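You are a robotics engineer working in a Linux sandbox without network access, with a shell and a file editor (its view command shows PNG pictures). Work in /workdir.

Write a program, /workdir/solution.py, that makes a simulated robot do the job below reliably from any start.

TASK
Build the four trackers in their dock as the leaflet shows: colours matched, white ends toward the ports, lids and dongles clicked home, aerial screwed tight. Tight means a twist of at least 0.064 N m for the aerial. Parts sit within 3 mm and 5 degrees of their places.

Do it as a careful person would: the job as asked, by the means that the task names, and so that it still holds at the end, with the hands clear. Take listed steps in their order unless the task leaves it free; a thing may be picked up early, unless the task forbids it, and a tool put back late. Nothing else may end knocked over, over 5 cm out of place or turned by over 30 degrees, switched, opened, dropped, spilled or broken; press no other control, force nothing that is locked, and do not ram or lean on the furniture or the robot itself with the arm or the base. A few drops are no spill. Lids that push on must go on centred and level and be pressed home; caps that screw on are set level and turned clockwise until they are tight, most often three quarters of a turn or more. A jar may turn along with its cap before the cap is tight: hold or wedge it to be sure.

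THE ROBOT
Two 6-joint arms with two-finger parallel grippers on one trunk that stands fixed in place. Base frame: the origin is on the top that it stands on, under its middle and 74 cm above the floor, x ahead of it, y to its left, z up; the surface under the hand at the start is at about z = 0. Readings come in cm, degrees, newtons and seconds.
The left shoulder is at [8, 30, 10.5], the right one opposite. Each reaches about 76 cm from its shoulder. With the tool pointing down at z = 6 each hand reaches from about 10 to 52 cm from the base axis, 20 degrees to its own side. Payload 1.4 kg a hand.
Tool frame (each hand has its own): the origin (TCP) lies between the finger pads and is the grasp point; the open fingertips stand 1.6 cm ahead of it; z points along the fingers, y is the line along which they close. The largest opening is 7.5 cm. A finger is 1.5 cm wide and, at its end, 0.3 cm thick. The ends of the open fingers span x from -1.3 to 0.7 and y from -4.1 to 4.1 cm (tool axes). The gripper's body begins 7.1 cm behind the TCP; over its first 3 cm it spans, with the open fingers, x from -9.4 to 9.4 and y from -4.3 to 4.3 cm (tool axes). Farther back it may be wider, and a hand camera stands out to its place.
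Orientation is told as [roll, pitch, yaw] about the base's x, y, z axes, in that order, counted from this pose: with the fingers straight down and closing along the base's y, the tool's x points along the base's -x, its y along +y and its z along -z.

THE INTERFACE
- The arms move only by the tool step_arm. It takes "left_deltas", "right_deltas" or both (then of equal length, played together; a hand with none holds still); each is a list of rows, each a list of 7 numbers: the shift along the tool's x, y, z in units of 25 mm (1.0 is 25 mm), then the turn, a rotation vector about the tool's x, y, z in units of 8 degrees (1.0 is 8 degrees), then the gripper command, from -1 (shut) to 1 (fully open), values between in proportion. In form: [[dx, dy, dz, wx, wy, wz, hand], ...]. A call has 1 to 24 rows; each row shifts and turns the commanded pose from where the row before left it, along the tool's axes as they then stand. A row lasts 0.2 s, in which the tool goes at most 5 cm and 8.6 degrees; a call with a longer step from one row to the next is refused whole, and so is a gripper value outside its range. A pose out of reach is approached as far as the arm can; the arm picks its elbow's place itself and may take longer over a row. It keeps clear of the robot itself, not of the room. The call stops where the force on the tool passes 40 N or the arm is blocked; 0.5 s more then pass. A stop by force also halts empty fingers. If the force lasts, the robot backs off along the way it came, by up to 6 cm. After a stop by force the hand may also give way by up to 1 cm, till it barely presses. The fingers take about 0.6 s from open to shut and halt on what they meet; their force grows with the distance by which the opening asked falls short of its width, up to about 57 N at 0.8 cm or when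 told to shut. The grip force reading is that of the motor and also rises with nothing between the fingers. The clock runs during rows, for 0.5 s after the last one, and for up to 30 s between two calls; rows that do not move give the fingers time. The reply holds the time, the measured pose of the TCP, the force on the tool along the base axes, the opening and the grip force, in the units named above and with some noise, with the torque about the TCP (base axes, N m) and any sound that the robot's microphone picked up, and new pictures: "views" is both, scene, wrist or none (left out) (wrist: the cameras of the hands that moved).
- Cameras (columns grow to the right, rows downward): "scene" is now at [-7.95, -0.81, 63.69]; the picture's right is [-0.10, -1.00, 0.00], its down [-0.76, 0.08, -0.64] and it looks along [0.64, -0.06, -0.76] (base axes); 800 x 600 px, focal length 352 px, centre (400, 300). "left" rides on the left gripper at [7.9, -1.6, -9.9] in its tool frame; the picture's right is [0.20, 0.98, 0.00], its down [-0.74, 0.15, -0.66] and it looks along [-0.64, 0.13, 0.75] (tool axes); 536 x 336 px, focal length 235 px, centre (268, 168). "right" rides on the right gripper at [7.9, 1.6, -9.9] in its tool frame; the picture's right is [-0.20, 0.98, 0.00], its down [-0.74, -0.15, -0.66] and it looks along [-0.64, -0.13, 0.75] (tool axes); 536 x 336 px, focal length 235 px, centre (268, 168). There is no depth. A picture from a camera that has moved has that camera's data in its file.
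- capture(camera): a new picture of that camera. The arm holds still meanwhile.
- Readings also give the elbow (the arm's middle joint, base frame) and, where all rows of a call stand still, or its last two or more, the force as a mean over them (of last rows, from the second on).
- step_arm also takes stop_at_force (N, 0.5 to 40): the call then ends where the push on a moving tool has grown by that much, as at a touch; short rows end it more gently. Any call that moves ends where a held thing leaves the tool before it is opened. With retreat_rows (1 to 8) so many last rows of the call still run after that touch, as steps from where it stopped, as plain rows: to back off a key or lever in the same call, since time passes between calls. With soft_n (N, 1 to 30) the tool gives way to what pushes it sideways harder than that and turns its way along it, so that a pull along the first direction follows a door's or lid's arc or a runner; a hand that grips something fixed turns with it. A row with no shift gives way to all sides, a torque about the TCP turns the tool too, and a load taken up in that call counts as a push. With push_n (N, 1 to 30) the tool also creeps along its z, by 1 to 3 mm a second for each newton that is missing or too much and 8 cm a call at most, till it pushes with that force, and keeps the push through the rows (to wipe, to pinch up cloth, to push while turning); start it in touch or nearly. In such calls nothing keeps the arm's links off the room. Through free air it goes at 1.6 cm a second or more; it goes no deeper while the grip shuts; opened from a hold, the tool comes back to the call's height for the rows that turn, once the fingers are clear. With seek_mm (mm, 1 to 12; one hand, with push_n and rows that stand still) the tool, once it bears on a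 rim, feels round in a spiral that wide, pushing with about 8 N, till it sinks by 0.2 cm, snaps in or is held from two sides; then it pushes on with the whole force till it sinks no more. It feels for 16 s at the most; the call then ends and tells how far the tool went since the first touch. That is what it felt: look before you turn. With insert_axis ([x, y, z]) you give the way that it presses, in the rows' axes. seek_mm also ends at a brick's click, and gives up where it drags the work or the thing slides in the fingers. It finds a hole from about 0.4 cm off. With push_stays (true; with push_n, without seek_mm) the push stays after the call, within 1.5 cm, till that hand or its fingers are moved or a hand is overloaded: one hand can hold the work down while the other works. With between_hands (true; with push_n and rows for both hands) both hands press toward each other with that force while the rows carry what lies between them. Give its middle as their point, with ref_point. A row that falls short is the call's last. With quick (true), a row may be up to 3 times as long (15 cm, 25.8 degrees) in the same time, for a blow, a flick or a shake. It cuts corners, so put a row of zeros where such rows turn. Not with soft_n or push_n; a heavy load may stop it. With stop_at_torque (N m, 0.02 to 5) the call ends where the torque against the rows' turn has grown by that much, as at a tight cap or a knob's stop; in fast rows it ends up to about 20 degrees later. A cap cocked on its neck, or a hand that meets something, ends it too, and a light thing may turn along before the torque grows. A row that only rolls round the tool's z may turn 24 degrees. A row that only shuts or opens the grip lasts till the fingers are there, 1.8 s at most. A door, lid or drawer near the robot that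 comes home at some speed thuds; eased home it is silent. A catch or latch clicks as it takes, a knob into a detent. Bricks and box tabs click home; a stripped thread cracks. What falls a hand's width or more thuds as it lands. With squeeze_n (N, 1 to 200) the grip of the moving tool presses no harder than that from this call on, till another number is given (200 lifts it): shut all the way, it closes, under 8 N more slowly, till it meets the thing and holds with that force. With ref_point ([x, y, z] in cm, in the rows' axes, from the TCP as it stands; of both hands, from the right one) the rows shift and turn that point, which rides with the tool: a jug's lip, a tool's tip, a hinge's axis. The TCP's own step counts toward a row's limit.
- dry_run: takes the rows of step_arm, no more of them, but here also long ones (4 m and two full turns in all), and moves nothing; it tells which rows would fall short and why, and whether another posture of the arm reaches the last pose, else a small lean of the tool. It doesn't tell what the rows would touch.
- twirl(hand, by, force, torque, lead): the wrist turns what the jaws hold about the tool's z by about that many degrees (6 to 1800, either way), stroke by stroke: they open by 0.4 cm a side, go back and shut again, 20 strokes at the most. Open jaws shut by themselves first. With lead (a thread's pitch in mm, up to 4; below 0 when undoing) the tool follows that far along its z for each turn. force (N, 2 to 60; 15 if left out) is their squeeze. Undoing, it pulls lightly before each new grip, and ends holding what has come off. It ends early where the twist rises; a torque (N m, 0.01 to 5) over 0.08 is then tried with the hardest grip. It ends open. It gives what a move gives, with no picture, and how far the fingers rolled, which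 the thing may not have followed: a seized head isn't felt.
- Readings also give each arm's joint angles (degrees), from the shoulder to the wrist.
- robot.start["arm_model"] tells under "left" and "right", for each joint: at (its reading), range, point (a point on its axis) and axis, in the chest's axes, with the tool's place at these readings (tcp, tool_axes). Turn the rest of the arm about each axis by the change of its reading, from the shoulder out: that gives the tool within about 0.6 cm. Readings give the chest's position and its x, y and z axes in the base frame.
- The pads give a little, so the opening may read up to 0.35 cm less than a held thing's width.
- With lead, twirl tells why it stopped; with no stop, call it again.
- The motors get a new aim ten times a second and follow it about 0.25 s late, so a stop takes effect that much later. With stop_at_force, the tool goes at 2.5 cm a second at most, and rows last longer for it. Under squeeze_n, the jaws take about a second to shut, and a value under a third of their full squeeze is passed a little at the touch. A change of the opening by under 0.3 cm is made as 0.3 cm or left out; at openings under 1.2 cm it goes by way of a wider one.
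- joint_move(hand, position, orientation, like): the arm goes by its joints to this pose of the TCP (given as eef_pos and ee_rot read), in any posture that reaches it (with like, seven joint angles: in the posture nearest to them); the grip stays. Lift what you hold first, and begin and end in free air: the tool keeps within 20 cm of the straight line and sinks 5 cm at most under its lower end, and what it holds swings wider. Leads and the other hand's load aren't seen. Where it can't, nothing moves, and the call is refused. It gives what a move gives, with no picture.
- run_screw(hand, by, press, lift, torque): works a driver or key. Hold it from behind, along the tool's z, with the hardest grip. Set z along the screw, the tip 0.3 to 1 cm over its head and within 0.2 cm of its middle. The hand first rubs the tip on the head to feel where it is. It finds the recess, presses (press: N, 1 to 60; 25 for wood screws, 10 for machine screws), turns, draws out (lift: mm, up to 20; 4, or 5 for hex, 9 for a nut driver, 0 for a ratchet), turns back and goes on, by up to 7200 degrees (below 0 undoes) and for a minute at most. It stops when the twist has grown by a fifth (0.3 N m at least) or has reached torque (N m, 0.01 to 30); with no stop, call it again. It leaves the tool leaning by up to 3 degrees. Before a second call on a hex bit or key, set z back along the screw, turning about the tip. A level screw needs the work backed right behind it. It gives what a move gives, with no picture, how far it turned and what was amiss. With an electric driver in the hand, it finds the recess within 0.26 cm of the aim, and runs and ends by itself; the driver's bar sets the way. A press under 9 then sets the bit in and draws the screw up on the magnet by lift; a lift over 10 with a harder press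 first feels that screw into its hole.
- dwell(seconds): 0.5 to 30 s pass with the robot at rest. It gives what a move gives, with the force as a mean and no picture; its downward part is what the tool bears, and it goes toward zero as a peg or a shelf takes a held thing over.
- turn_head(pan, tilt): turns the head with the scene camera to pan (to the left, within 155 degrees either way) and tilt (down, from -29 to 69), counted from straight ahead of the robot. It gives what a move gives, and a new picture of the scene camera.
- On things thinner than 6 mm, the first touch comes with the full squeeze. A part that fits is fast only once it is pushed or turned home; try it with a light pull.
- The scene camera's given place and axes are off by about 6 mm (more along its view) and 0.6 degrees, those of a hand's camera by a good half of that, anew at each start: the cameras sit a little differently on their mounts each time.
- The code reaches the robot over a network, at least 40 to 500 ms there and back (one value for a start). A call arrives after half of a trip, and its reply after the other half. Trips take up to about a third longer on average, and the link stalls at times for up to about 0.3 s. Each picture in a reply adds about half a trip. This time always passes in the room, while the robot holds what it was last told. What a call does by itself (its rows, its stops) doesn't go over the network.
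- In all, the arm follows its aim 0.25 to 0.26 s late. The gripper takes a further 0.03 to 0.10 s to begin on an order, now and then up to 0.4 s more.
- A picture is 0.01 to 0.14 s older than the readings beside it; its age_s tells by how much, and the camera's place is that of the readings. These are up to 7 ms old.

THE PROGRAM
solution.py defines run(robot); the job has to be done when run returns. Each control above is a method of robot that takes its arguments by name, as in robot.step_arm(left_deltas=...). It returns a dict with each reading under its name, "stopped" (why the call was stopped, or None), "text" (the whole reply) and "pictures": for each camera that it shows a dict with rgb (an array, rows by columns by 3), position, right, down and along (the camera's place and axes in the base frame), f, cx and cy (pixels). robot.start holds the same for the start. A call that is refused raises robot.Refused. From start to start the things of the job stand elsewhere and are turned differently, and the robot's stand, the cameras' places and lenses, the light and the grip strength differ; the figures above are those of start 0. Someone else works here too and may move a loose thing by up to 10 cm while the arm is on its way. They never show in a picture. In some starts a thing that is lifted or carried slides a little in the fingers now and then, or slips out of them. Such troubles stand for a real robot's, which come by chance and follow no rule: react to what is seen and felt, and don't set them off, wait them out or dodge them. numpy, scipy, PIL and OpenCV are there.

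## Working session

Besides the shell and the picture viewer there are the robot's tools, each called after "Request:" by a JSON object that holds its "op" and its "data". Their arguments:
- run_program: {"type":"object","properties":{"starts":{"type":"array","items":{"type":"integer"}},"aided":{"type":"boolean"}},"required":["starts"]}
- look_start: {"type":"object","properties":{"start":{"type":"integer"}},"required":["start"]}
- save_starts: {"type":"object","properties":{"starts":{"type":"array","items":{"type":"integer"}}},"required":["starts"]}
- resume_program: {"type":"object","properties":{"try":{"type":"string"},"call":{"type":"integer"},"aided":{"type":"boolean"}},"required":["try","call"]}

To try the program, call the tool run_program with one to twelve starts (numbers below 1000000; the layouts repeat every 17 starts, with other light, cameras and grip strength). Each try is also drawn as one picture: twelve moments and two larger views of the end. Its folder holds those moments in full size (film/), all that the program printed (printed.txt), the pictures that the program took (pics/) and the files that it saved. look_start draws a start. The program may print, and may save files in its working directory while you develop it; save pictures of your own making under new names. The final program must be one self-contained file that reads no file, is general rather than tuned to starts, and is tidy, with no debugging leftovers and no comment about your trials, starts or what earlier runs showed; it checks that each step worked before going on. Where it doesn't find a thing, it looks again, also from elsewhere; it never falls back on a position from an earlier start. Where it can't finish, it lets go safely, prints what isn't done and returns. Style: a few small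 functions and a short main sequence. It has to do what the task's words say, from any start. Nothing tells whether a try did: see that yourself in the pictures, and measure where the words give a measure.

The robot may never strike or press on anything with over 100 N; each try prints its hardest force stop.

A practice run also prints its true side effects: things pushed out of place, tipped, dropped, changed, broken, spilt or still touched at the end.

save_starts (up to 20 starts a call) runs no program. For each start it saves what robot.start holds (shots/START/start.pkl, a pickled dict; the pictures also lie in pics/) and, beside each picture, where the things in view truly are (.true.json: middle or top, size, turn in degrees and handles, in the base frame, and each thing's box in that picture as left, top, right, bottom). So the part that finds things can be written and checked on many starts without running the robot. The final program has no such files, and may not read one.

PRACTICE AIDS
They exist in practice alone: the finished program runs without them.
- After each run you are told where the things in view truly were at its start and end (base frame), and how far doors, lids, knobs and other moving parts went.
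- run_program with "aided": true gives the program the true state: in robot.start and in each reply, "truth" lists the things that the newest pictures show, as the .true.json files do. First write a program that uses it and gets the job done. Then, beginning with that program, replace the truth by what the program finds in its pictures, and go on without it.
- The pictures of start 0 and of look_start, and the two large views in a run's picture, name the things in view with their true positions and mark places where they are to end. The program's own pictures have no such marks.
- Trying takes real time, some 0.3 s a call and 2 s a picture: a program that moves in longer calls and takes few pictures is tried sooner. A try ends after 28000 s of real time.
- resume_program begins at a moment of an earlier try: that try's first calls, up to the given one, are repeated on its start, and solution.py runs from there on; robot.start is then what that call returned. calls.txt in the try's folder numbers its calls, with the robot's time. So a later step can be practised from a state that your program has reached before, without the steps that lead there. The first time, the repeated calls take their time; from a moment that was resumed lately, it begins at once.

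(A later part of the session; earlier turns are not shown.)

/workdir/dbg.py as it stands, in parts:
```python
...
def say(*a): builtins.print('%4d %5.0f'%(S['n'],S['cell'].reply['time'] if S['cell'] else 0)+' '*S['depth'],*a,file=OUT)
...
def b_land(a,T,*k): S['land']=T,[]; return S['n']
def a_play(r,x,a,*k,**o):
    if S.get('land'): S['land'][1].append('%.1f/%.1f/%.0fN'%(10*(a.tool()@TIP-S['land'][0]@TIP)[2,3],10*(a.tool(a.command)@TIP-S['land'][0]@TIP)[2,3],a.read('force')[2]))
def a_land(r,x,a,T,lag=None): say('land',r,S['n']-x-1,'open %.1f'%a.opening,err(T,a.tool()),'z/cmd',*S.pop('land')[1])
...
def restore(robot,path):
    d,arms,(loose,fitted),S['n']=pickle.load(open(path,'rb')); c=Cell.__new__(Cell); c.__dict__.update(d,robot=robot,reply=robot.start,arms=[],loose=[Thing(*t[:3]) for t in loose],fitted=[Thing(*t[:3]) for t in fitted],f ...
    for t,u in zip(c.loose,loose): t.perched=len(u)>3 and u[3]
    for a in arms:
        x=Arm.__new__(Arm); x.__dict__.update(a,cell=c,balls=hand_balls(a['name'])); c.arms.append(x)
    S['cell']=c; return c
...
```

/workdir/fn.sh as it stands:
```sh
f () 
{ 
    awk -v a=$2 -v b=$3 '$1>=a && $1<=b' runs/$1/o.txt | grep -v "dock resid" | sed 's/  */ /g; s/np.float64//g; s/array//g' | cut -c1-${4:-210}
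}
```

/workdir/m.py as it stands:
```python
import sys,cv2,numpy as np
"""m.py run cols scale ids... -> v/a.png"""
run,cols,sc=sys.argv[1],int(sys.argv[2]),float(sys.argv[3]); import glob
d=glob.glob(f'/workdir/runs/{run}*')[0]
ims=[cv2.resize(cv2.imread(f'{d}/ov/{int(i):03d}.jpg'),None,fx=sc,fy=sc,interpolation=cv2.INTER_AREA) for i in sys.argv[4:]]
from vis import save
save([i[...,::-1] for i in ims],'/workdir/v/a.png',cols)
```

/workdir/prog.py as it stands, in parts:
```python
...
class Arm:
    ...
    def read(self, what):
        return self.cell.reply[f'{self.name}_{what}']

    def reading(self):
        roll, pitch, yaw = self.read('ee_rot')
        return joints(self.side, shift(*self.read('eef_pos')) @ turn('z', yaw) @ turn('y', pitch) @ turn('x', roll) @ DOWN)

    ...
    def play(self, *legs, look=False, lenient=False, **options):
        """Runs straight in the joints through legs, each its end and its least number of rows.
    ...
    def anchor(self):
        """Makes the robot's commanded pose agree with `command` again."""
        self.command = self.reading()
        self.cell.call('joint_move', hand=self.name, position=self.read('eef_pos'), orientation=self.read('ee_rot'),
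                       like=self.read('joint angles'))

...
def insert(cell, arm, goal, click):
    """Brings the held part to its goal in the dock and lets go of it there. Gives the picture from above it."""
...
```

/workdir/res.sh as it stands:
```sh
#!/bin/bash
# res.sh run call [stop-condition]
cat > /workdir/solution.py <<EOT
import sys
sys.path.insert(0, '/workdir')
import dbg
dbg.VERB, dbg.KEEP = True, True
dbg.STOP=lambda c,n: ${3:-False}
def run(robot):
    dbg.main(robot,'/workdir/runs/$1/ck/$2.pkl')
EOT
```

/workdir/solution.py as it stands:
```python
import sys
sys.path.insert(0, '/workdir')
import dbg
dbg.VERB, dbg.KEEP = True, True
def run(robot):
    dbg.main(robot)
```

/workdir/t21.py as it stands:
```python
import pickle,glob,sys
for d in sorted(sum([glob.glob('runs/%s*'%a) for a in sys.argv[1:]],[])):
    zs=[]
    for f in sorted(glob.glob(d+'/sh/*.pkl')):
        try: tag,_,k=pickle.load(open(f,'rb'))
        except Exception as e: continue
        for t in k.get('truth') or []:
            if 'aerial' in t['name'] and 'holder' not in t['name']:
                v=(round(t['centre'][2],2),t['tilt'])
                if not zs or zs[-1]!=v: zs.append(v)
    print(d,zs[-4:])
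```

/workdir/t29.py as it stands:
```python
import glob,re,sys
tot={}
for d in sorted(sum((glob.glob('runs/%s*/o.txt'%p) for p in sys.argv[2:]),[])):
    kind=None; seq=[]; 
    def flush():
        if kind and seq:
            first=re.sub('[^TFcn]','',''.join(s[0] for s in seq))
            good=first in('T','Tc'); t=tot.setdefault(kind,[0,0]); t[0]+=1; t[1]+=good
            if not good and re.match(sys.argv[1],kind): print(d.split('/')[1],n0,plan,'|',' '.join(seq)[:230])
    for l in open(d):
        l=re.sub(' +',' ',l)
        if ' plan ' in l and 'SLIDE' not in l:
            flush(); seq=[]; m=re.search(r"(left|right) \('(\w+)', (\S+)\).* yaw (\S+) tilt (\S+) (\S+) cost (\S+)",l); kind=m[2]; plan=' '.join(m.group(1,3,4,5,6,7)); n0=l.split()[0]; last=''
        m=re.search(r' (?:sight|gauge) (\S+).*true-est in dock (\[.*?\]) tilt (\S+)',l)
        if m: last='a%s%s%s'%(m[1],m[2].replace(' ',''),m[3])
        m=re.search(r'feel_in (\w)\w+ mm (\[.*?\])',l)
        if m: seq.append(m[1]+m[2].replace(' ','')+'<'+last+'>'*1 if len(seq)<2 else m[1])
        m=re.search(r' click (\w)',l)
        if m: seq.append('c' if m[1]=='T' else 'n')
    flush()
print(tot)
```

Request:
{"op": "run_program", "data": {"starts": [250,251,252,253,254,248], "aided": true}}

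```text
start 250: the program ran to its end; ended at 1378 s after 459 calls; force stops 0; side effects: none; picture: runs/060_start250/film.png
truly, at the start (base frame, cm): charging dock middle [31.1, -27.0, 1.8], turned -174.0 degrees; red tracker shell middle [53.0, 12.7, 1.0], turned -105.0 degrees; battery middle [8.9, -8.3, 0.8], turned 38.0 degrees; yellow tracker shell middle [19.5, 24.1, 1.0], turned 75.0 degrees; battery middle [41.2, 13.6, 0.8], turned 133.0 degrees; green tracker shell middle [38.2, 3.6, 1.0], turned 39.0 degrees; battery middle [35.6, 27.1, 0.8], turned -50.0 degrees; blue tracker shell middle [26.8, -2.9, 1.0], turned -118.0 degrees; battery middle [36.6, -14.5, 0.8], turned -147.0 degrees; tracker lid middle [14.7, -42.8, 0.7], turned -163.0 degrees; red dongle middle [21.5, -61.1, 0.6], turned 39.0 degrees; tracker lid middle [22.6, -51.4, 0.7], turned -101.0 degrees; yellow dongle middle [37.6, -39.0, 0.6], turned 157.0 degrees; tracker lid middle [44.5, -43.2, 0.7], turned -52.0 degrees; green dongle middle [22.3, -44.3, 0.6], turned -2.0 degrees; tracker lid middle [61.4, -56.3, 0.7], turned 87.0 degrees
truly, at the end (base frame, cm): charging dock middle [31.1, -27.0, 1.8], turned -174.0 degrees; red tracker shell middle [41.3, -23.7, 3.0], turned -174.0 degrees; yellow tracker shell middle [34.3, -24.4, 3.0], turned -174.0 degrees; green tracker shell middle [27.4, -25.2, 3.0], turned -174.0 degrees; battery middle [41.4, -23.5, 3.8], turned -174.0 degrees; blue tracker shell middle [20.4, -26.0, 3.0], turned -174.0 degrees; tracker lid middle [20.4, -26.0, 4.3], turned -174.0 degrees; red dongle middle [42.0, -30.2, 3.8], turned -173.0 degrees; tracker lid middle [27.4, -25.2, 4.3], turned 6.0 degrees; yellow dongle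 middle [35.1, -30.9, 3.8], turned -174.0 degrees; tracker lid middle [34.3, -24.4, 4.3], turned 6.0 degrees; green dongle middle [28.1, -31.7, 3.8], turned 6.0 degrees; tracker lid middle [41.3, -23.7, 4.3], turned -174.0 degrees; blue dongle middle [21.2, -32.5, 3.8], turned -174.0 degrees; aerial middle [31.6, -31.3, 6.9], turned 6.0 degrees; leaflet middle [60.2, -17.3, 13.3], turned -89.0 degrees
459 All four trackers are built.
calls 459 fitted 17 real 737s

start 251: the program ran to its end; ended at 1785 s after 551 calls; force stops 0; side effects: none; picture: runs/060_start251/film.png
truly, at the start (base frame, cm): charging dock middle [17.9, -14.5, 1.8], turned -180.0 degrees; red tracker shell middle [25.7, -3.4, 1.0], turned -92.0 degrees; battery middle [46.8, 16.3, 0.8], turned 40.0 degrees; yellow tracker shell middle [47.4, 27.9, 1.0], turned 61.0 degrees; battery middle [25.6, 11.3, 0.8], turned 93.0 degrees; green tracker shell middle [14.2, 14.2, 1.0], turned 98.0 degrees; battery middle [29.0, 4.1, 0.8], turned 167.0 degrees; blue tracker shell middle [52.1, 8.6, 1.0], turned 91.0 degrees; battery middle [43.6, -15.2, 0.8], turned -89.0 degrees; tracker lid middle [47.5, -62.3, 0.7], turned 58.0 degrees; red dongle middle [44.2, -29.0, 0.6], turned -83.0 degrees; tracker lid middle [31.5, -31.3, 0.7], turned -177.0 degrees; yellow dongle middle [24.6, -58.0, 0.6], turned -120.0 degrees; tracker lid middle [45.0, -21.7, 0.7], turned -81.0 degrees; green dongle middle [47.9, -48.4, 0.6], turned 117.0 degrees; tracker lid middle [32.0, -47.0, 0.7], turned -65.0 degrees
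truly, at the end (base frame, cm): charging dock middle [18.0, -12.6, 1.8], turned 180.0 degrees; red tracker shell middle [28.5, -10.6, 3.0], turned 180.0 degrees; yellow tracker shell middle [21.5, -10.5, 3.0], turned 180.0 degrees; green tracker shell middle [14.6, -10.5, 3.0], turned 180.0 degrees; blue tracker shell middle [7.6, -10.4, 3.0], turned 180.0 degrees; tracker lid middle [28.5, -10.6, 4.3], turned 180.0 degrees; red dongle middle [28.5, -17.1, 3.8], turned 0.0 degrees; tracker lid middle [14.6, -10.5, 4.3], turned 0.0 degrees; yellow dongle middle [21.5, -17.1, 3.8], turned 0.0 degrees; tracker lid middle [7.6, -10.4, 4.3], turned 0.0 degrees; green dongle middle [14.5, -17.0, 3.8], turned 0.0 degrees; tracker lid middle [21.5, -10.5, 4.3], turned 0.0 degrees; blue dongle middle [7.5, -17.0, 3.8], turned 180.0 degrees; aerial middle [18.0, -17.0, 6.9], turned -90.0 degrees; leaflet middle [62.0, -22.4, 13.3], turned -89.0 degrees
138 Trying again: it has slipped from the fingers.
201 Trying again: it has slipped from the fingers.
373 Trying again: the right arm stopped: out of reach.
551 All four trackers are built.
calls 551 fitted 17 real 902s

start 252: the program ran to its end; ended at 1316 s after 473 calls; force stops 0; side effects: none; picture: runs/060_start252/film.png
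truly, at the start (base frame, cm): charging dock middle [39.0, -14.9, 1.8], turned -101.0 degrees; red tracker shell middle [35.1, 25.1, 1.0], turned 82.0 degrees; battery middle [30.4, 8.7, 0.8], turned 149.0 degrees; yellow tracker shell middle [9.2, 10.6, 1.0], turned 155.0 degrees; battery middle [18.8, -8.8, 0.8], turned 143.0 degrees; green tracker shell middle [39.4, 10.0, 1.0], turned 121.0 degrees; battery middle [47.8, 10.0, 0.8], turned 67.0 degrees; blue tracker shell middle [21.4, 0.0, 1.0], turned -88.0 degrees; battery middle [10.5, 3.6, 0.8], turned 100.0 degrees; tracker lid middle [50.8, -58.4, 0.7], turned 18.0 degrees; red dongle middle [37.3, -41.1, 0.6], turned 173.0 degrees; tracker lid middle [21.7, -21.0, 0.7], turned 150.0 degrees; yellow dongle middle [42.2, -47.7, 0.6], turned -13.0 degrees; tracker lid middle [42.7, -40.3, 0.7], turned -172.0 degrees; tracker lid middle [41.2, -70.0, 0.7], turned 21.0 degrees; blue dongle middle [28.6, -44.7, 0.6], turned 8.0 degrees
truly, at the end (base frame, cm): charging dock middle [39.0, -14.9, 1.8], turned -101.0 degrees; red tracker shell middle [38.8, -4.2, 3.0], turned -101.0 degrees; yellow tracker shell middle [37.4, -11.1, 3.0], turned -101.0 degrees; green tracker shell middle [36.2, -17.9, 3.0], turned -101.0 degrees; blue tracker shell middle [34.8, -24.8, 3.0], turned -101.0 degrees; tracker lid middle [38.8, -4.2, 4.3], turned 79.0 degrees; red dongle middle [45.2, -5.5, 3.8], turned 80.0 degrees; tracker lid middle [36.2, -17.9, 4.3], turned -101.0 degrees; yellow dongle middle [44.0, -12.3, 3.8], turned -101.0 degrees; tracker lid middle [34.8, -24.8, 4.3], turned 79.0 degrees; green dongle middle [42.6, -19.2, 3.8], turned 79.0 degrees; tracker lid middle [37.4, -11.1, 4.3], turned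 79.0 degrees; blue dongle middle [41.3, -26.1, 3.8], turned 79.0 degrees; aerial middle [43.3, -15.7, 6.9], turned 91.0 degrees; leaflet middle [61.5, -20.0, 13.3], turned -90.0 degrees
421 Trying again: it has turned in the fingers.
423 Trying again: the right arm stopped: out of reach.
473 All four trackers are built.
calls 473 fitted 17 real 732s

start 253: the program ran to its end; ended at 1334 s after 441 calls; force stops 0; side effects: none; picture: runs/060_start253/film.png
truly, at the start (base frame, cm): charging dock middle [22.5, -23.9, 1.8], turned 107.0 degrees; red tracker shell middle [44.6, -11.3, 1.0], turned -87.0 degrees; battery middle [44.4, 26.4, 0.8], turned 120.0 degrees; yellow tracker shell middle [15.5, -0.8, 1.0], turned 111.0 degrees; battery middle [40.1, 8.6, 0.8], turned -136.0 degrees; green tracker shell middle [18.0, 9.5, 1.0], turned 53.0 degrees; battery middle [44.6, -1.8, 0.8], turned -153.0 degrees; blue tracker shell middle [31.6, 24.4, 1.0], turned 96.0 degrees; battery middle [28.1, 13.2, 0.8], turned 7.0 degrees; tracker lid middle [38.3, -25.3, 0.7], turned -87.0 degrees; red dongle middle [50.9, -66.5, 0.6], turned 175.0 degrees; tracker lid middle [40.2, -67.2, 0.7], turned 171.0 degrees; yellow dongle middle [43.6, -35.6, 0.6], turned -129.0 degrees; tracker lid middle [38.1, -43.2, 0.7], turned 99.0 degrees; green dongle middle [52.5, -52.9, 0.6], turned 12.0 degrees; tracker lid middle [37.5, -51.8, 0.7], turned -160.0 degrees
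truly, at the end (base frame, cm): charging dock middle [22.5, -23.9, 1.8], turned 107.0 degrees; red tracker shell middle [27.5, -33.3, 3.0], turned 107.0 degrees; battery middle [21.8, -13.1, 3.8], turned 106.0 degrees; yellow tracker shell middle [25.6, -26.7, 3.0], turned 107.0 degrees; battery middle [23.8, -19.9, 3.8], turned 106.0 degrees; green tracker shell middle [23.6, -20.0, 3.0], turned 107.0 degrees; battery middle [25.8, -26.6, 3.8], turned 107.0 degrees; blue tracker shell middle [21.6, -13.2, 3.0], turned 106.0 degrees; battery middle [27.7, -33.2, 3.8], turned 108.0 degrees; tracker lid middle [25.6, -26.7, 4.3], turned -74.0 degrees; red dongle middle [21.3, -35.2, 3.8], turned 106.0 degrees; tracker lid middle [21.6, -13.2, 4.3], turned -74.0 degrees; yellow dongle middle [19.3, -28.5, 3.8], turned -74.0 degrees; tracker lid middle [27.5, -33.3, 4.3], turned 106.0 degrees; green dongle middle [17.3, -21.8, 3.8], turned -74.0 degrees; tracker lid middle [23.6, -20.0, 4.3], turned -74.0 degrees
441 All four trackers are built.
calls 441 fitted 17 real 693s

start 254: the program ran to its end; ended at 1176 s after 430 calls; force stops 0; side effects: none; picture: runs/060_start254/film.png
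truly, at the start (base frame, cm): charging dock middle [33.0, -20.0, 1.8], turned -90.0 degrees; red tracker shell middle [52.2, 11.3, 1.0], turned 7.0 degrees; battery middle [39.0, 1.1, 0.8], turned 153.0 degrees; yellow tracker shell middle [30.9, 5.3, 1.0], turned 152.0 degrees; battery middle [19.6, 21.5, 0.8], turned 121.0 degrees; green tracker shell middle [44.8, -17.1, 1.0], turned -122.0 degrees; battery middle [36.4, 13.3, 0.8], turned -54.0 degrees; blue tracker shell middle [20.2, -16.8, 1.0], turned -51.0 degrees; battery middle [47.3, -5.4, 0.8], turned -78.0 degrees; tracker lid middle [45.9, -33.1, 0.7], turned -133.0 degrees; red dongle middle [21.1, -30.4, 0.6], turned -63.0 degrees; tracker lid middle [61.4, -49.9, 0.7], turned 7.0 degrees; yellow dongle middle [39.8, -46.8, 0.6], turned 10.0 degrees; tracker lid middle [21.3, -38.0, 0.7], turned 172.0 degrees; green dongle middle [12.9, -52.5, 0.6], turned 80.0 degrees; tracker lid middle [31.2, -45.9, 0.7], turned -158.0 degrees
truly, at the end (base frame, cm): charging dock middle [33.0, -20.0, 1.8], turned -90.0 degrees; red tracker shell middle [30.8, -9.6, 3.0], turned -90.0 degrees; battery middle [30.7, -30.5, 3.8], turned -91.0 degrees; yellow tracker shell middle [30.7, -16.6, 3.0], turned -90.0 degrees; battery middle [30.6, -16.6, 3.8], turned -90.0 degrees; green tracker shell middle [30.8, -23.5, 3.0], turned -90.0 degrees; battery middle [30.7, -9.6, 3.8], turned -90.0 degrees; blue tracker shell middle [30.8, -30.5, 3.0], turned -90.0 degrees; battery middle [30.5, -23.5, 3.8], turned -90.0 degrees; tracker lid middle [30.8, -23.5, 4.3], turned 90.0 degrees; red dongle middle [37.4, -9.5, 3.8], turned -90.0 degrees; tracker lid middle [30.8, -9.6, 4.3], turned 90.0 degrees; yellow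 dongle middle [37.4, -16.5, 3.8], turned 90.0 degrees; tracker lid middle [30.8, -30.5, 4.3], turned 90.0 degrees; green dongle middle [37.4, -23.5, 3.8], turned 90.0 degrees; tracker lid middle [30.7, -16.6, 4.3], turned -90.0 degrees
197 Trying again: it is not under the hand.
430 All four trackers are built.
calls 430 fitted 17 real 659s

start 248: the program ran to its end; ended at 1232 s after 469 calls; force stops 2, the hardest at 40 N; side effects: none; picture: runs/060_start248/film.png
truly, at the start (base frame, cm): charging dock middle [35.5, -23.3, 1.8], turned -91.0 degrees; red tracker shell middle [12.9, -14.5, 1.0], turned 151.0 degrees; battery middle [33.6, 0.0, 0.8], turned 85.0 degrees; yellow tracker shell middle [23.0, -9.1, 1.0], turned 167.0 degrees; battery middle [50.4, 17.6, 0.8], turned -162.0 degrees; green tracker shell middle [40.4, 26.4, 1.0], turned -110.0 degrees; battery middle [21.0, 5.8, 0.8], turned -66.0 degrees; blue tracker shell middle [37.3, 8.8, 1.0], turned -107.0 degrees; battery middle [23.9, 14.9, 0.8], turned -148.0 degrees; tracker lid middle [47.1, -19.0, 0.7], turned 84.0 degrees; red dongle middle [39.4, -72.0, 0.6], turned -166.0 degrees; tracker lid middle [20.8, -36.0, 0.7], turned 0.0 degrees; yellow dongle middle [52.7, -56.9, 0.6], turned -28.0 degrees; tracker lid middle [20.7, -61.7, 0.7], turned -113.0 degrees; green dongle middle [28.1, -50.9, 0.6], turned -30.0 degrees; tracker lid middle [43.8, -47.8, 0.7], turned 129.0 degrees
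truly, at the end (base frame, cm): charging dock middle [35.5, -23.3, 1.8], turned -91.0 degrees; red tracker shell middle [33.4, -12.8, 3.0], turned -92.0 degrees; yellow tracker shell middle [33.3, -19.7, 3.0], turned -91.0 degrees; battery middle [33.2, -12.8, 3.8], turned -92.0 degrees; green tracker shell middle [33.2, -26.7, 3.0], turned -91.0 degrees; battery middle [33.1, -26.7, 3.8], turned -91.0 degrees; blue tracker shell middle [33.1, -33.7, 3.0], turned -91.0 degrees; battery middle [33.1, -19.8, 3.8], turned -91.0 degrees; tracker lid middle [33.2, -26.7, 4.3], turned -91.0 degrees; red dongle middle [40.1, -12.9, 3.8], turned -92.0 degrees; tracker lid middle [33.4, -12.8, 4.3], turned -92.0 degrees; yellow dongle middle [39.9, -19.9, 3.8], turned -92.0 degrees; tracker lid middle [33.1, -33.7, 4.3], turned -91.0 degrees; green dongle middle [39.8, -26.9, 3.8], turned 89.0 degrees; tracker lid middle [33.3, -19.7, 4.3], turned -91.0 degrees; blue dongle middle [39.6, -33.9, 3.8], turned 89.0 degrees
93 Trying again: the right arm stopped: stopped in row 1 (right hand): the force on the tool passed its limit at 40 N (the readings are from after the stop); the commanded pose is now the measured one.
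97 Trying again: the right arm stopped: stopped in row 4 (right hand): the force on the tool passed its limit at 40 N (the readings are from after the stop); the commanded pose is now the measured one.
469 All four trackers are built.
calls 469 fitted 17 real 677s
```

```bash
cd /workdir; export OMP_NUM_THREADS=1; python3 t21.py 060; python3 t29.py . 060; . ./fn.sh; f 060_start248 78 118 260; echo; f 060_start251 362 376 260; echo; f 060_start252 405 432 260; echo;  f 060_start254 193 210
```

```text
runs/060_start248 []
runs/060_start250 []
runs/060_start251 [(6.9, 0)]
runs/060_start252 [(6.9, 0)]
runs/060_start253 []
runs/060_start254 []
060_start248 252 right None 0 0 0 0.0 | T[-3.0,0.5,2.3]<a0.53[0.1,-1.1,-0.6]1/0> n T c
060_start250 88 right 'green' 270 -8 -8 1.6 | F[0.7,2.0,3.9]<a0.73[-0.5,0.5,0.1]1/0> T[0.8,0.1,-0.9]<a0.73[0.1,-0.0,0.0]1/0>
060_start250 244 right None 180 0 0 0.0 | T[1.1,1.3,2.2]<a0.98[-0.4,0.1,-1.1]1/0> n T n T c
060_start251 227 left None 0 8 8 5.9 | F[3.9,9.6,5.8]<a0.91[0.8,-0.2,0.7]3/1> T[1.6,-0.4,1.2]<a0.88[-0.1,0.1,0.7]2/1>
060_start251 343 right 'blue' 270 -66 8 7.4 | F[-0.1,-2.0,8.2]<>
060_start252 272 right 'blue' 270 -78 -8 5.2 | F[0.1,-11.7,7.6]<> T[0.8,1.4,5.4]<> c
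060_start252 379 right 'red' 90 78 -16 6.1 | F[3.7,18.5,-1.7]<a1.00[0.2,0.3,0.6]1/0> F[3.3,18.4,-0.8]<a1.00[0.3,-0.4,1.1]1/0> F
060_start253 231 right None 180 0 0 0.0 | T[1.0,-1.1,2.5]<a0.93[0.6,0.9,-0.3]1/0> n T c
060_start254 175 left None 0 -16 -16 2.5 | F[2.4,-6.8,6.7]<a0.92[-0.7,0.2,0.3]0/0> T[-0.6,-0.6,-0.8]<a0.88[-0.6,-0.1,1.0]1/0>
060_start254 387 right 'red' 90 66 -8 4.9 | F[3.5,8.3,7.4]<a1.00[0.1,-0.5,1.4]1/0> T[-0.4,-0.8,4.2]<a1.00[0.1,0.3,1.0]1/0> c
{'aerial': [6, 6], 'shell': [24, 23], 'battery': [24, 22], 'lid': [24, 21], 'dongle': [26, 22]}
 78 332 > twirl the twist at the wrist rose to the torque asked for ['fingers rolled: 5.0', 'strokes: 2', 'stopped: the twist at the wrist rose to the torque asked for'] {}
 78 332 anchor: tool off command mm [-1.9, 0.6, -4.1] deg [0.6, -0.7, 12.1] lean 0.8
 81 335 === install ('shell', 'blue') 10.5 real 167s
 81 335 plan 0.2s right ('shell', 'blue') [37.5 8.2 0.7] q0.89 yaw 180 tilt -8 -8 cost 2.0 [10.5 -2.2] 
 82 338 notice im17 gone [] new []
 83 341 straddle q0.86 mm [-1.2, 1.6, 1.9] deg [0.2, 0.1, -0.1] im18
 89 347 land False 5 open 7.5 mm [-1.0, -0.7, -2.4] deg [0.2, -0.6, 0.0] z/cmd -4.4/3.0/0N 11.6/6.5/-1N -8.5/-2.8/0N 7.1/4.0/-0N -3.1/-1.7/1N 2.5/0.8/0N
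 90 349 straddle q0.52 mm [-16.0, 7.7, 2.6] deg [0.1, -0.0, 0.5] im19
 91 352 land True 0 open 7.5 mm [-6.2, -2.3, 4.9] deg [0.4, -3.9, -0.3] z/cmd -3.7/-31.8/9N
 91 352 straddle moved mm [-16.0, 7.7, 2.6] deg [0.1, -0.0, 0.5] true-est [-12.4, -12.7, -3.8] yaw -107/-107 tilt 0 landed mm [-6.2, -2.3, 4.9] deg [0.4, -3.9, -0.3]
 92 353 > step_arm stopped in row 1 (right hand): the force on the tool passed its limit at 40 N (the readings are from after the stop); the commanded pose is now the measured one ['stopped in row 1 (right hand): the force on the tool passed its limit at 40 N 
 92 353 anchor: tool off command mm [-45.5, -12.3, -27.5] deg [3.8, -13.3, -1.1] lean 12.2
 93 354 !! play the right arm stopped: stopped in row 1 (right hand): the force on the tool passed its limit at 40 N (the readings are from after the stop); the commanded pose is now the measured one
 93 354 !! take the right arm stopped: stopped in row 1 (right hand): the force on the tool passed its limit at 40 N (the readings are from after the stop); the commanded pose is now the measured one
 93 354 !! install the right arm stopped: stopped in row 1 (right hand): the force on the tool passed its limit at 40 N (the readings are from after the stop); the commanded pose is now the measured one
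 93 354 PRINT Trying again: the right arm stopped: stopped in row 1 (right hand): the force on the tool passed its limit at 40 N (the readings are from after the stop); the commanded pose is now the measured one.
 93 354 recover
 96 358 > step_arm stopped in row 4 (right hand): the force on the tool passed its limit at 40 N (the readings are from after the stop); the commanded pose is now the measured one ['stopped in row 4 (right hand): the force on the tool passed its limit at 40 N 
 96 358 anchor: tool off command mm [-8.3, -14.0, 52.6] deg [0.3, -0.6, -0.3] lean 12.2
 97 358 !! play the right arm stopped: stopped in row 4 (right hand): the force on the tool passed its limit at 40 N (the readings are from after the stop); the commanded pose is now the measured one
 97 358 !! recover the right arm stopped: stopped in row 4 (right hand): the force on the tool passed its limit at 40 N (the readings are from after the stop); the commanded pose is now the measured one
 97 358 PRINT Trying again: the right arm stopped: stopped in row 4 (right hand): the force on the tool passed its limit at 40 N (the readings are from after the stop); the commanded pose is now the measured one.
 97 358 recover
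 104 378 dock not seen im20
 104 378 FALLEN 4.7s ('shell', 'blue') merit 0.49 table [37.9 8.16 0.93] up [0. 0. 1.] from [ 0. -1.] true-est [0.0, 3.4, 0.7] yaw -108/-110 tilt 0 im21 im22 im23
 110 400 survey 17 dock mm [5.1, -2.7, 0.0] deg [0.0, 0.0, -0.8] lid:0.99 bat:0.78 lid:0.96 rdon:0.95 lid:0.95 bat:0.93 gshe:0.93 bat:0.72 bat:0.92 bdon:0.91 bshe:0.85 ydon:0.77 lid:0.75 yshe:0.70 rshe:0.67 rac:0.59 gdon:0.57
 110 400 === install ('shell', 'blue') 10.5 real 202s
 110 400 plan 0.1s right ('shell', 'blue') [38.1 8. 0.8] q0.85 yaw 90 tilt -24 -24 cost 5.7 [10.5 -2.2] 
 111 410 notice im24 gone [] new []
 112 413 straddle q0.77 mm [1.4, 1.5, 1.0] deg [-0.0, 0.1, -0.1] im25
 118 419 land True 5 open 6.8 mm [0.3, -0.6, 1.3] deg [0.6, 0.1, 0.0] z/cmd -3.0/2.1/0N -2.6/4.5/-0N -2.1/6.5/-1N 3.1/8.2/-0N 1.3/5.7/-0N -1.3/4.7/-0N
 118 419 straddle moved mm [1.4, 1.5, 1.0] deg [-0.0, 0.1, -0.1] true-est [-3.6, 5.1, -1.4] yaw -108/-109 tilt 0 landed mm [0.3, -0.6, 1.3] deg [0.6, 0.1, 0.0]

 362 1268 gauge 1.00 mm [-0.0, -18.0, 12.9] deg [-71.6, 0.0, 0.0] im99 held [-0.54 -0. 3.23] tilt 6
 364 1275 sight 1.00 mm [0.1, 0.1, -0.0] deg [0.5, -0.1, 0.1] im100 
 365 1278 sight 0.57 mm [0.0, 0.1, -0.0] deg [0.1, -0.0, 0.0] im101 
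 366 1281 sight 0.57 mm [0.0, -0.0, 0.0] deg [-0.0, -0.0, -0.0] im102 
 368 1294 feel_in False mm [-0.1, -2.0, 8.2] deg [-0.5, -0.4, -0.0]
 369 1295 gauge 0.71 mm [0.0, -1.9, -0.6] deg [18.4, -0.0, -0.0] im103 held [-0.71 0.01 3.27] tilt -13
 371 1299 sight 0.59 mm [-0.1, 0.0, 0.0] deg [0.0, 0.1, -0.0] im104 
 372 1302 > step_arm None ["right hand out of reach, approached as far as the arm can: row 3 (row 3: the arm would meet the robot's body; short by 0.3 cm and 5.0 degrees)"] {'right': [0.5, -0.2, 0.7]}
 372 1302 anchor: tool off command mm [-7.1, -2.2, -15.2] deg [1.0, 4.8, 0.6] lean 8.2
 373 1303 !! play the right arm stopped: out of reach
 373 1303 !! install the right arm stopped: out of reach
 373 1303 PRINT Trying again: the right arm stopped: out of reach.
 373 1303 recover
 374 1305 set down [29.5 0. 2.2]

 405 1137 gauge 0.41 LOW mm [0.0, 0.0, 0.0] deg [0.0, 0.0, 0.0] true-est in dock [-0.3, -0.4, 0.4] tilt 4/2 im118 held [ 0.88 -0.01 3.04] tilt -17
 407 1140 sight 1.00 mm [-0.0, -0.2, 0.0] deg [-0.7, 0.0, -0.0] true-est in dock [-0.6, 0.3, 0.6] tilt 4/2 im119 
 408 1142 sight 1.00 mm [0.0, 0.1, 0.0] deg [0.2, -0.1, 0.0] true-est in dock [-0.2, -0.1, 0.5] tilt 1/1 im120 
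 409 1145 sight 1.00 mm [-0.0, -0.0, -0.0] deg [0.0, -0.0, -0.0] true-est in dock [0.3, -0.4, 1.1] tilt 1/0 im121 
 411 1156 feel_in False mm [3.3, 18.4, -0.8] deg [2.5, -0.2, -0.8]
 412 1157 gauge 0.90 mm [-0.4, -8.4, 8.6] deg [9.4, -0.4, 0.1] true-est in dock [0.7, 8.7, -7.9] tilt 4/12 im122 held [1.44 0.04 1.96] tilt -8
 414 1160 sight 0.95 mm [-0.1, -0.1, 0.0] deg [-0.4, 0.1, -0.1] true-est in dock [0.3, 8.6, -7.2] tilt 4/12 im123 
 415 1162 sight 0.95 mm [-0.0, 0.0, -0.0] deg [0.1, 0.0, 0.0] true-est in dock [0.7, 7.2, -9.4] tilt 7/2 im124 
 416 1165 sight 0.95 mm [-0.1, 0.0, 0.0] deg [-0.0, 0.1, -0.0] true-est in dock [0.1, 7.3, -9.6] tilt 8/0 im125 
 418 1176 feel_in False mm [-1.0, 1.1, 17.1] deg [0.9, 1.0, -0.1]
 419 1177 gauge 0.69 mm [0.5, 5.4, -9.3] deg [2.9, 0.2, -0.0] true-est in dock [0.1, 1.4, 0.3] tilt 7/4 im126 held [1.05 0. 2.95] tilt -5
 421 1180 sight 0.77 mm [0.1, -0.1, -0.1] deg [-0.1, -0.1, 0.0] true-est in dock [-0.0, 1.7, 0.2] tilt 6/5 im127 
 421 1180 !! install it has turned in the fingers
 421 1180 PRINT Trying again: it has turned in the fingers.
 421 1180 recover
 422 1181 > step_arm None ['right hand out of reach, approached as far as the arm can: row 1 (row 1: joint 4 at its end (1 is at the shoulder); short by 0.8 cm and 0.0 degrees)'] {'right': [-0.5, -1.1, -0.2]}
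 422 1181 anchor: tool off command mm [10.7, -8.5, -12.7] deg [1.2, 1.5, -0.1] lean 10.7
 423 1182 !! play the right arm stopped: out of reach
 423 1182 !! recover the right arm stopped: out of reach
 423 1182 PRINT Trying again: the right arm stopped: out of reach.
 423 1182 recover
 424 1183 set down [27. 3. 2.2]

 194 636 INSPECT ('battery', None) ok agreed 1.00 mm [-1.0, 0.3, -0.4] deg [0.6, 0.7, 0.7] TRUE off [-0.0, 0.0, -0.9] yaw 0 tilt 0 im63
 194 636 === install ('lid', None) 10.5 real 331s
 194 636 plan 0.9s right ('lid', None) [ 21.3 -38.3 0.6] q0.98 yaw 180 tilt 0 0 cost 0.0 [10.5 -2.2] 
 196 645 notice im64 gone [] new []
 197 647 straddle q0.00 mm [0.0, -0.0, 0.0] deg [0.0, -0.0, 0.0] im65
 197 647 !! straddle it is not under the hand
 197 647 !! take it is not under the hand
 197 647 !! install it is not under the hand
 197 647 PRINT Trying again: it is not under the hand.
 197 647 recover
 205 671 dock not seen im66
 205 671 FALLEN 5.5s ('lid', None) merit 0.89 table [ 23.48 -47.5 0.7 ] up [0. 0. 1.] from [ 2. -8.] true-est [2.2, 6.0, -0.1] yaw 165/164 tilt 0 im67 im68 im69
```

```bash
cd /workdir; export OMP_NUM_THREADS=1; python3 m.py 060_start248 2 0.55 17 18 19 21; for i in 082 083 090; do cat runs/060_start248/pics/${i}_right.json 2>/dev/null | cut -c1-200; echo; done; ls runs/060_start248/pics | grep "^0[89]" | grep png | tr '\n' ' '; sed -n 82,98p runs/060_start248/calls.txt | tr '\n' ';'
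```

```text
085_right.png 086_right.png 094_right.png 095_right.png 82 338.5 s step_arm;83 340.8 s step_arm;84 343.2 s step_arm;85 344.0 s step_arm;86 344.8 s step_arm;87 345.6 s step_arm;88 346.4 s step_arm;89 347.1 s step_arm;90 349.1 s step_arm;91 351.5 s step_arm;92 353.4 s step_arm;93 354.2 s joint_move;94 355.2 s step_arm;95 356.4 s step_arm;96 357.6 s step_arm;97 358.4 s joint_move;98 359.4 s step_arm;
```

View /workdir/v/a.png

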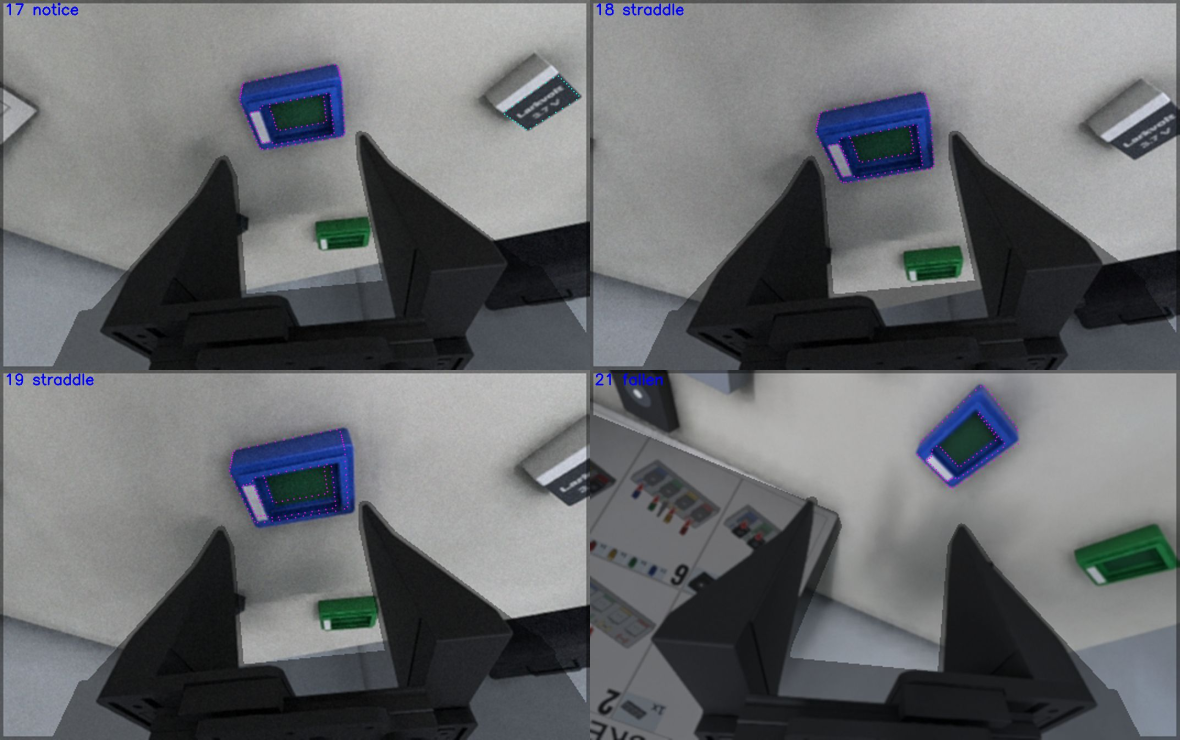

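```bash
cd /workdir; python3 - <<'EOF'
s=open('dbg.py').read()
s=s.replace("def a_play(r,x,a,*k,**o):\n","JOINTS=False\ndef a_play(r,x,a,*k,**o):\n    if JOINTS: say('   cmd',a.command,'read',a.reading(),'robot',a.read('joint angles'),a.read('force'))\n")
open('dbg.py','w').write(s)
EOF
./res.sh 060_start248 81 "len(c.fitted)>1 or c.setbacks"; sed -i 's/^def run/dbg.JOINTS=True\ndef run/' solution.py; cat solution.py
```

```text
import sys
sys.path.insert(0, '/workdir')
import dbg
dbg.VERB, dbg.KEEP = True, True
dbg.STOP=lambda c,n: len(c.fitted)>1 or c.setbacks
dbg.JOINTS=True
def run(robot):
    dbg.main(robot,'/workdir/runs/060_start248/ck/81.pkl')
```

Request:
{"op": "resume_program", "data": {"try": "060_start248", "call": 81, "aided": true}}

```text
start 248: the program ran to its end; ended at 374 s after 18 calls; force stops 0; side effects: none; picture: runs/061_start248/film.png
truly, at the start (base frame, cm): charging dock middle [35.5, -23.3, 1.8], turned -91.0 degrees; red tracker shell middle [12.9, -14.5, 1.0], turned 151.0 degrees; battery middle [33.6, 0.0, 0.8], turned 85.0 degrees; yellow tracker shell middle [23.0, -9.1, 1.0], turned 167.0 degrees; battery middle [50.4, 17.6, 0.8], turned -162.0 degrees; green tracker shell middle [40.4, 26.4, 1.0], turned -110.0 degrees; battery middle [21.0, 5.8, 0.8], turned -66.0 degrees; blue tracker shell middle [37.3, 8.8, 1.0], turned -107.0 degrees; battery middle [23.9, 14.9, 0.8], turned -148.0 degrees; tracker lid middle [47.1, -19.0, 0.7], turned 84.0 degrees; red dongle middle [39.4, -72.0, 0.6], turned -166.0 degrees; tracker lid middle [20.8, -36.0, 0.7], turned 0.0 degrees; yellow dongle middle [52.7, -56.9, 0.6], turned -28.0 degrees; tracker lid middle [20.7, -61.7, 0.7], turned -113.0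 degrees; green dongle middle [28.1, -50.9, 0.6], turned -30.0 degrees; tracker lid middle [43.8, -47.8, 0.7], turned 129.0 degrees
truly, at the end (base frame, cm): charging dock middle [35.4, -23.3, 1.8], turned -91.0 degrees; red tracker shell middle [12.9, -14.5, 1.0], turned 151.0 degrees; battery middle [33.6, 0.0, 0.8], turned 85.0 degrees; yellow tracker shell middle [23.0, -9.1, 1.0], turned 167.0 degrees; battery middle [50.4, 17.6, 0.8], turned -162.0 degrees; green tracker shell middle [40.4, 26.4, 1.0], turned -110.0 degrees; battery middle [21.0, 5.8, 0.8], turned -66.0 degrees; blue tracker shell middle [33.0, -33.7, 3.0], turned -91.0 degrees; battery middle [23.9, 14.9, 0.8], turned -148.0 degrees; tracker lid middle [47.1, -19.0, 0.7], turned 84.0 degrees; tracker lid middle [20.8, -36.0, 0.7], turned 0.0 degrees; yellow dongle middle [52.7, -56.9, 0.6], turned -28.0 degrees; tracker lid middle [20.7, -61.7, 0.7], turned -113.0 degrees; green dongle middle [28.1, -50.9, 0.6], turned -30.0 degrees; tracker lid middle [43.8, -47.8, 0.7], turned 129.0 degrees; blue dongle middle [7.8, -47.1, 0.6], turned 60.0 degrees
calls 99 fitted 2 real 110s
```

```bash
cd /workdir; . ./fn.sh; f 061_start248 81 95 230
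```

```text
 81 335 === install ('shell', 'blue') 10.5 real 92s
 81 335 plan 0.1s right ('shell', 'blue') [37.5 8.2 0.7] q0.89 yaw 180 tilt -8 -8 cost 2.0 [10.5 -2.2] 
 82 339 cmd [ 52.16 56.4 30.81 76.81 83.25 -19.3 ] read [ 52.01 54.71 33.11 75.88 83.49 -18.96] robot [52.0, 54.7, 0.0, 33.3, 75.8, 83.5, -18.9] [-2.0, -1.6, -0.4]
 82 339 notice im1 gone [] new []
 83 341 cmd [ 52.26 61.09 27.6 77.77 83.26 -18.95] read [ 52.45 59.77 29.5 76.87 83.5 -18.77] robot [52.4, 59.8, 0.0, 29.5, 76.9, 83.5, -18.8] [-2.4, -2.3, -0.6]
 83 341 straddle q0.89 mm [-1.0, 1.8, 0.9] deg [0.1, 0.1, -0.3] im2
 84 343 cmd [ 52.18 60.68 32.71 73.36 83.47 -18.67] read [ 52.4 61.92 31.55 74.29 83.66 -18.38] robot [52.4, 61.7, 0.0, 32.0, 74.0, 83.6, -18.4] [-0.2, 2.6, 2.0]
 85 344 cmd [ 52.15 61.65 29.79 75.32 83.46 -18.7 ] read [ 52.35 60.59 30.64 74.63 83.63 -18.37] robot [52.3, 60.7, 0.0, 30.3, 74.8, 83.6, -18.4] [-1.7, -1.3, -0.3]
 86 345 cmd [ 52.14 59.38 35.85 71.53 83.46 -18.71] read [ 52.38 60.42 34.75 72.06 83.69 -18.35] robot [52.4, 60.4, 0.0, 34.8, 72.1, 83.7, -18.4] [1.9, 2.0, 0.7]
 87 346 cmd [ 52.13 60.15 33.08 73.53 83.46 -18.72] read [ 52.32 60. 33.53 73.08 83.65 -18.46] robot [52.3, 59.9, 0.0, 33.7, 73.0, 83.7, -18.4] [-0.2, -0.3, 0.1]
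 88 346 cmd [ 52.16 59.92 33.85 73. 83.47 -18.69] read [ 52.3 59.93 33.64 72.94 83.62 -18.46] robot [52.3, 60.1, 0.0, 33.4, 73.1, 83.7, -18.4] [1.0, 0.9, -0.1]
 89 347 cmd [ 52.19 59.56 34.86 72.34 83.47 -18.66] read [ 52.25 60.41 34.53 72.71 83.71 -18.41] robot [52.2, 60.4, 0.0, 34.7, 72.6, 83.7, -18.4] [0.8, 2.3, 0.6]
 89 347 land True 5 open 7.5 mm [3.5, -0.3, 5.4] deg [-0.3, 0.8, 0.2] z/cmd -5.7/-0.4/2N 9.2/4.1/-0N -7.1/-3.2/1N 1.7/2.4/0N 1.8/1.0/-0N -5.9/-0.4/1N
 89 347 straddle moved mm [-1.0, 1.8, 0.9] deg [0.1, 0.1, -0.3] true-est [-5.3, 0.2, -2.4] yaw -107/-108 tilt 0 landed mm [3.5, -0.3, 5.4] deg [-0.3, 0.8, 0.2]
 90 349 cmd [ 52.19 59.56 34.86 72.34 83.47 -18.66] read [ 52.24 59.55 34.79 72.23 83.75 -18.43] robot [52.2, 59.5, 0.0, 34.9, 72.1, 83.7, -18.4] [1.6, 3.6, 4.0]
 91 350 cmd [ 52.15 59.78 26.51 78.4 83.46 -18.7 ] read [ 52.29 60.09 27.65 77.41 83.6 -18.64] robot [52.3, 60.1, 0.0, 27.7, 77.4, 83.6, -18.6] [2.0, 2.3, 0.1]
 91 350 took w 5.91 of 5.98 40.6
 92 355 cmd [ -5.83 -2.75 116.81 61.98 79.28 -92.75] read [ -5.73 -2.53 116.87 62.08 79.51 -92.53] robot [-5.8, -2.5, 0.0, 116.8, 62.2, 79.5, -92.6] [1.2, 0.1, -0.5]
 92 355 sight 0.72 mm [1.0, 0.2, 0.2] deg [-0.0, 0.1, -0.2] true-est in dock [0.3, 0.2, 0.5] tilt 1/0 im3 
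 93 357 cmd [ -5.99 -1.86 120.86 57.24 79.01 -93.09] read [ -5.8 -2.31 120.73 57.33 79.27 -92.56] robot [-5.8, -2.3, 0.0, 120.7, 57.4, 79.3, -92.6] [-0.2, -0.1, 0.8]
 93 357 sight 0.62 mm [0.1, 0.0, 0.1] deg [-0.0, 0.0, -0.2] true-est in dock [0.8, -0.3, 0.4] tilt 1/0 im4 
 94 360 cmd [ -5.99 -1.82 120.95 57.23 79.1 -93.37] read [ -5.75 -1.96 120.35 57.59 79.66 -92.88] robot [-5.8, -2.0, 0.0, 120.4, 57.6, 79.6, -92.9] [0.5, -0.2, 0.1]
 94 360 sight 0.66 mm [0.0, -0.0, 0.1] deg [0.0, 0.1, -0.1] true-est in dock [-0.2, 0.0, 0.8] tilt 0/0 im5 
```

```bash
cd /workdir; cat > solution.py <<'EOF'
def run(robot):
    r = robot.start
    for _ in range(3):
        print(r['time'], r['right_eef_pos'], r['right_ee_rot'], r['right_joint angles'], r['right_force'])
        r = robot.dwell(seconds=.5)
EOF
```

```text
(no output)
```

Request:
{"op": "resume_program", "data": {"try": "060_start248", "call": 90, "aided": true}}

```text
start 248: the program ran to its end; ended at 352 s after 3 calls; force stops 0; side effects: none; picture: runs/062_start248/film.png
truly, at the start (base frame, cm): charging dock middle [35.5, -23.3, 1.8], turned -91.0 degrees; red tracker shell middle [12.9, -14.5, 1.0], turned 151.0 degrees; battery middle [33.6, 0.0, 0.8], turned 85.0 degrees; yellow tracker shell middle [23.0, -9.1, 1.0], turned 167.0 degrees; battery middle [50.4, 17.6, 0.8], turned -162.0 degrees; green tracker shell middle [40.4, 26.4, 1.0], turned -110.0 degrees; battery middle [21.0, 5.8, 0.8], turned -66.0 degrees; blue tracker shell middle [37.3, 8.8, 1.0], turned -107.0 degrees; battery middle [23.9, 14.9, 0.8], turned -148.0 degrees; tracker lid middle [47.1, -19.0, 0.7], turned 84.0 degrees; red dongle middle [39.4, -72.0, 0.6], turned -166.0 degrees; tracker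 lid middle [20.8, -36.0, 0.7], turned 0.0 degrees; yellow dongle middle [52.7, -56.9, 0.6], turned -28.0 degrees; tracker lid middle [20.7, -61.7, 0.7], turned -113.0 degrees; green dongle middle [28.1, -50.9, 0.6], turned -30.0 degrees; tracker lid middle [43.8, -47.8, 0.7], turned 129.0 degrees
truly, at the end (base frame, cm): charging dock middle [35.4, -23.3, 1.8], turned -91.0 degrees; red tracker shell middle [12.9, -14.5, 1.0], turned 151.0 degrees; battery middle [33.6, 0.0, 0.8], turned 85.0 degrees; yellow tracker shell middle [23.0, -9.1, 1.0], turned 167.0 degrees; battery middle [50.4, 17.6, 0.8], turned -162.0 degrees; green tracker shell middle [40.4, 26.4, 1.0], turned -110.0 degrees; battery middle [21.0, 5.8, 0.8], turned -66.0 degrees; blue tracker shell middle [37.3, 8.8, 1.0], turned -107.0 degrees; battery middle [23.9, 14.9, 0.8], turned -148.0 degrees; tracker lid middle [47.1, -19.0, 0.7], turned 84.0 degrees; red dongle middle [39.4, -72.0, 0.6], turned -166.0 degrees; tracker lid middle [20.8, -36.0, 0.7], turned 0.0 degrees; yellow dongle middle [52.7, -56.9, 0.6], turned -28.0 degrees; tracker lid middle [20.7, -61.7, 0.7], turned -113.0 degrees; green dongle middle [28.1, -50.9, 0.6], turned -30.0 degrees; tracker lid middle [43.8, -47.8, 0.7], turned 129.0 degrees
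349.1 [38.23, 12.34, 6.69] [-0.3, -20.1, 72.0] [52.2, 61.7, 0.0, 24.0, 75.1, 83.6, -18.6] [-2.0, -2.2, -1.2]
350.3 [38.28, 12.43, 6.53] [-0.3, -20.2, 72.0] [52.2, 62.1, 0.0, 23.7, 75.0, 83.6, -18.6] [-2.5, -1.7, 0.8]
351.4 [38.29, 12.43, 6.53] [-0.3, -20.2, 72.0] [52.2, 62.1, 0.0, 23.7, 75.0, 83.6, -18.6] [-2.0, -1.9, -0.8]
```

```bash
cd /workdir; cat > solution.py <<'EOF'
import sys
sys.path.insert(0, '/workdir')
import dbg
from prog import *
dbg.JOINTS=True
def run(robot):
    c=dbg.restore(robot,'/workdir/runs/060_start248/ck/81.pkl'); a=c.arms[1]; a.opening=7.5
    a.anchor(); q0=a.command.copy(); q0[1]-=6
    a.play((q0,3))
    for e in (30,27,25,23.5,22.1,25,34,23,34,26,34):
        d=e-q0[2]; a.play((q0+[0,-.49*d,d,-.51*d,0,0],3))
    dbg.say('fast')
    for e in (25,34,23,34):
        d=e-q0[2]; a.play((q0+[0,-.49*d-2,d,-.51*d,0,0]+np.array([.9,0,0,0,1.2,1.2]),2),(q0+[0,-.49*d-1,d,-.51*d,0,0],3),(q0+[0,-.49*d,d,-.51*d,0,0],2))
    print([ (j['range']) for j in robot.start['arm_model']['right']['joints']] if 'arm_model' in robot.start else '')
EOF
```

```text
(no output)
```

Request:
{"op": "resume_program", "data": {"try": "060_start248", "call": 89, "aided": true}}

```text
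start 248: the program crashed; ended at 371 s after 17 calls; force stops 0; side effects: none; picture: runs/063_start248/film.png
truly, at the start (base frame, cm): charging dock middle [35.5, -23.3, 1.8], turned -91.0 degrees; red tracker shell middle [12.9, -14.5, 1.0], turned 151.0 degrees; battery middle [33.6, 0.0, 0.8], turned 85.0 degrees; yellow tracker shell middle [23.0, -9.1, 1.0], turned 167.0 degrees; battery middle [50.4, 17.6, 0.8], turned -162.0 degrees; green tracker shell middle [40.4, 26.4, 1.0], turned -110.0 degrees; battery middle [21.0, 5.8, 0.8], turned -66.0 degrees; blue tracker shell middle [37.3, 8.8, 1.0], turned -107.0 degrees; battery middle [23.9, 14.9, 0.8], turned -148.0 degrees; tracker lid middle [47.1, -19.0, 0.7], turned 84.0 degrees; red dongle middle [39.4, -72.0, 0.6], turned -166.0 degrees; tracker lid middle [20.8, -36.0, 0.7], turned 0.0 degrees; yellow dongle middle [52.7, -56.9, 0.6], turned -28.0 degrees; tracker lid middle [20.7, -61.7, 0.7], turned -113.0 degrees; green dongle middle [28.1, -50.9, 0.6], turned -30.0 degrees; tracker lid middle [43.8, -47.8, 0.7], turned 129.0 degrees
truly, at the end (base frame, cm): charging dock middle [35.4, -23.3, 1.8], turned -91.0 degrees; red tracker shell middle [12.9, -14.5, 1.0], turned 151.0 degrees; battery middle [33.6, 0.0, 0.8], turned 85.0 degrees; yellow tracker shell middle [23.0, -9.1, 1.0], turned 167.0 degrees; battery middle [50.4, 17.6, 0.8], turned -162.0 degrees; green tracker shell middle [40.4, 26.4, 1.0], turned -110.0 degrees; battery middle [21.0, 5.8, 0.8], turned -66.0 degrees; blue tracker shell middle [37.3, 8.8, 1.0], turned -107.0 degrees; battery middle [23.9, 14.9, 0.8], turned -148.0 degrees; red dongle middle [39.4, -72.0, 0.6], turned -166.0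 degrees; tracker lid middle [20.8, -36.0, 0.7], turned 0.0 degrees; yellow dongle middle [52.7, -56.9, 0.6], turned -28.0 degrees; tracker lid middle [20.7, -61.7, 0.7], turned -113.0 degrees; green dongle middle [28.1, -50.9, 0.6], turned -30.0 degrees; tracker lid middle [43.8, -47.8, 0.7], turned 129.0 degrees; blue dongle middle [7.8, -47.1, 0.6], turned 60.0 degrees
Traceback (most recent call last):
  File "solution.py", line 15, in run
    print([ (j['range']) for j in robot.start['arm_model']['right']['joints']] if 'arm_model' in robot.start else '')
                                  ~~~~~~~~~~~~~~~~~~~~~~~~~~~~~~~~~^^^^^^^^^^
KeyError: 'joints'
```

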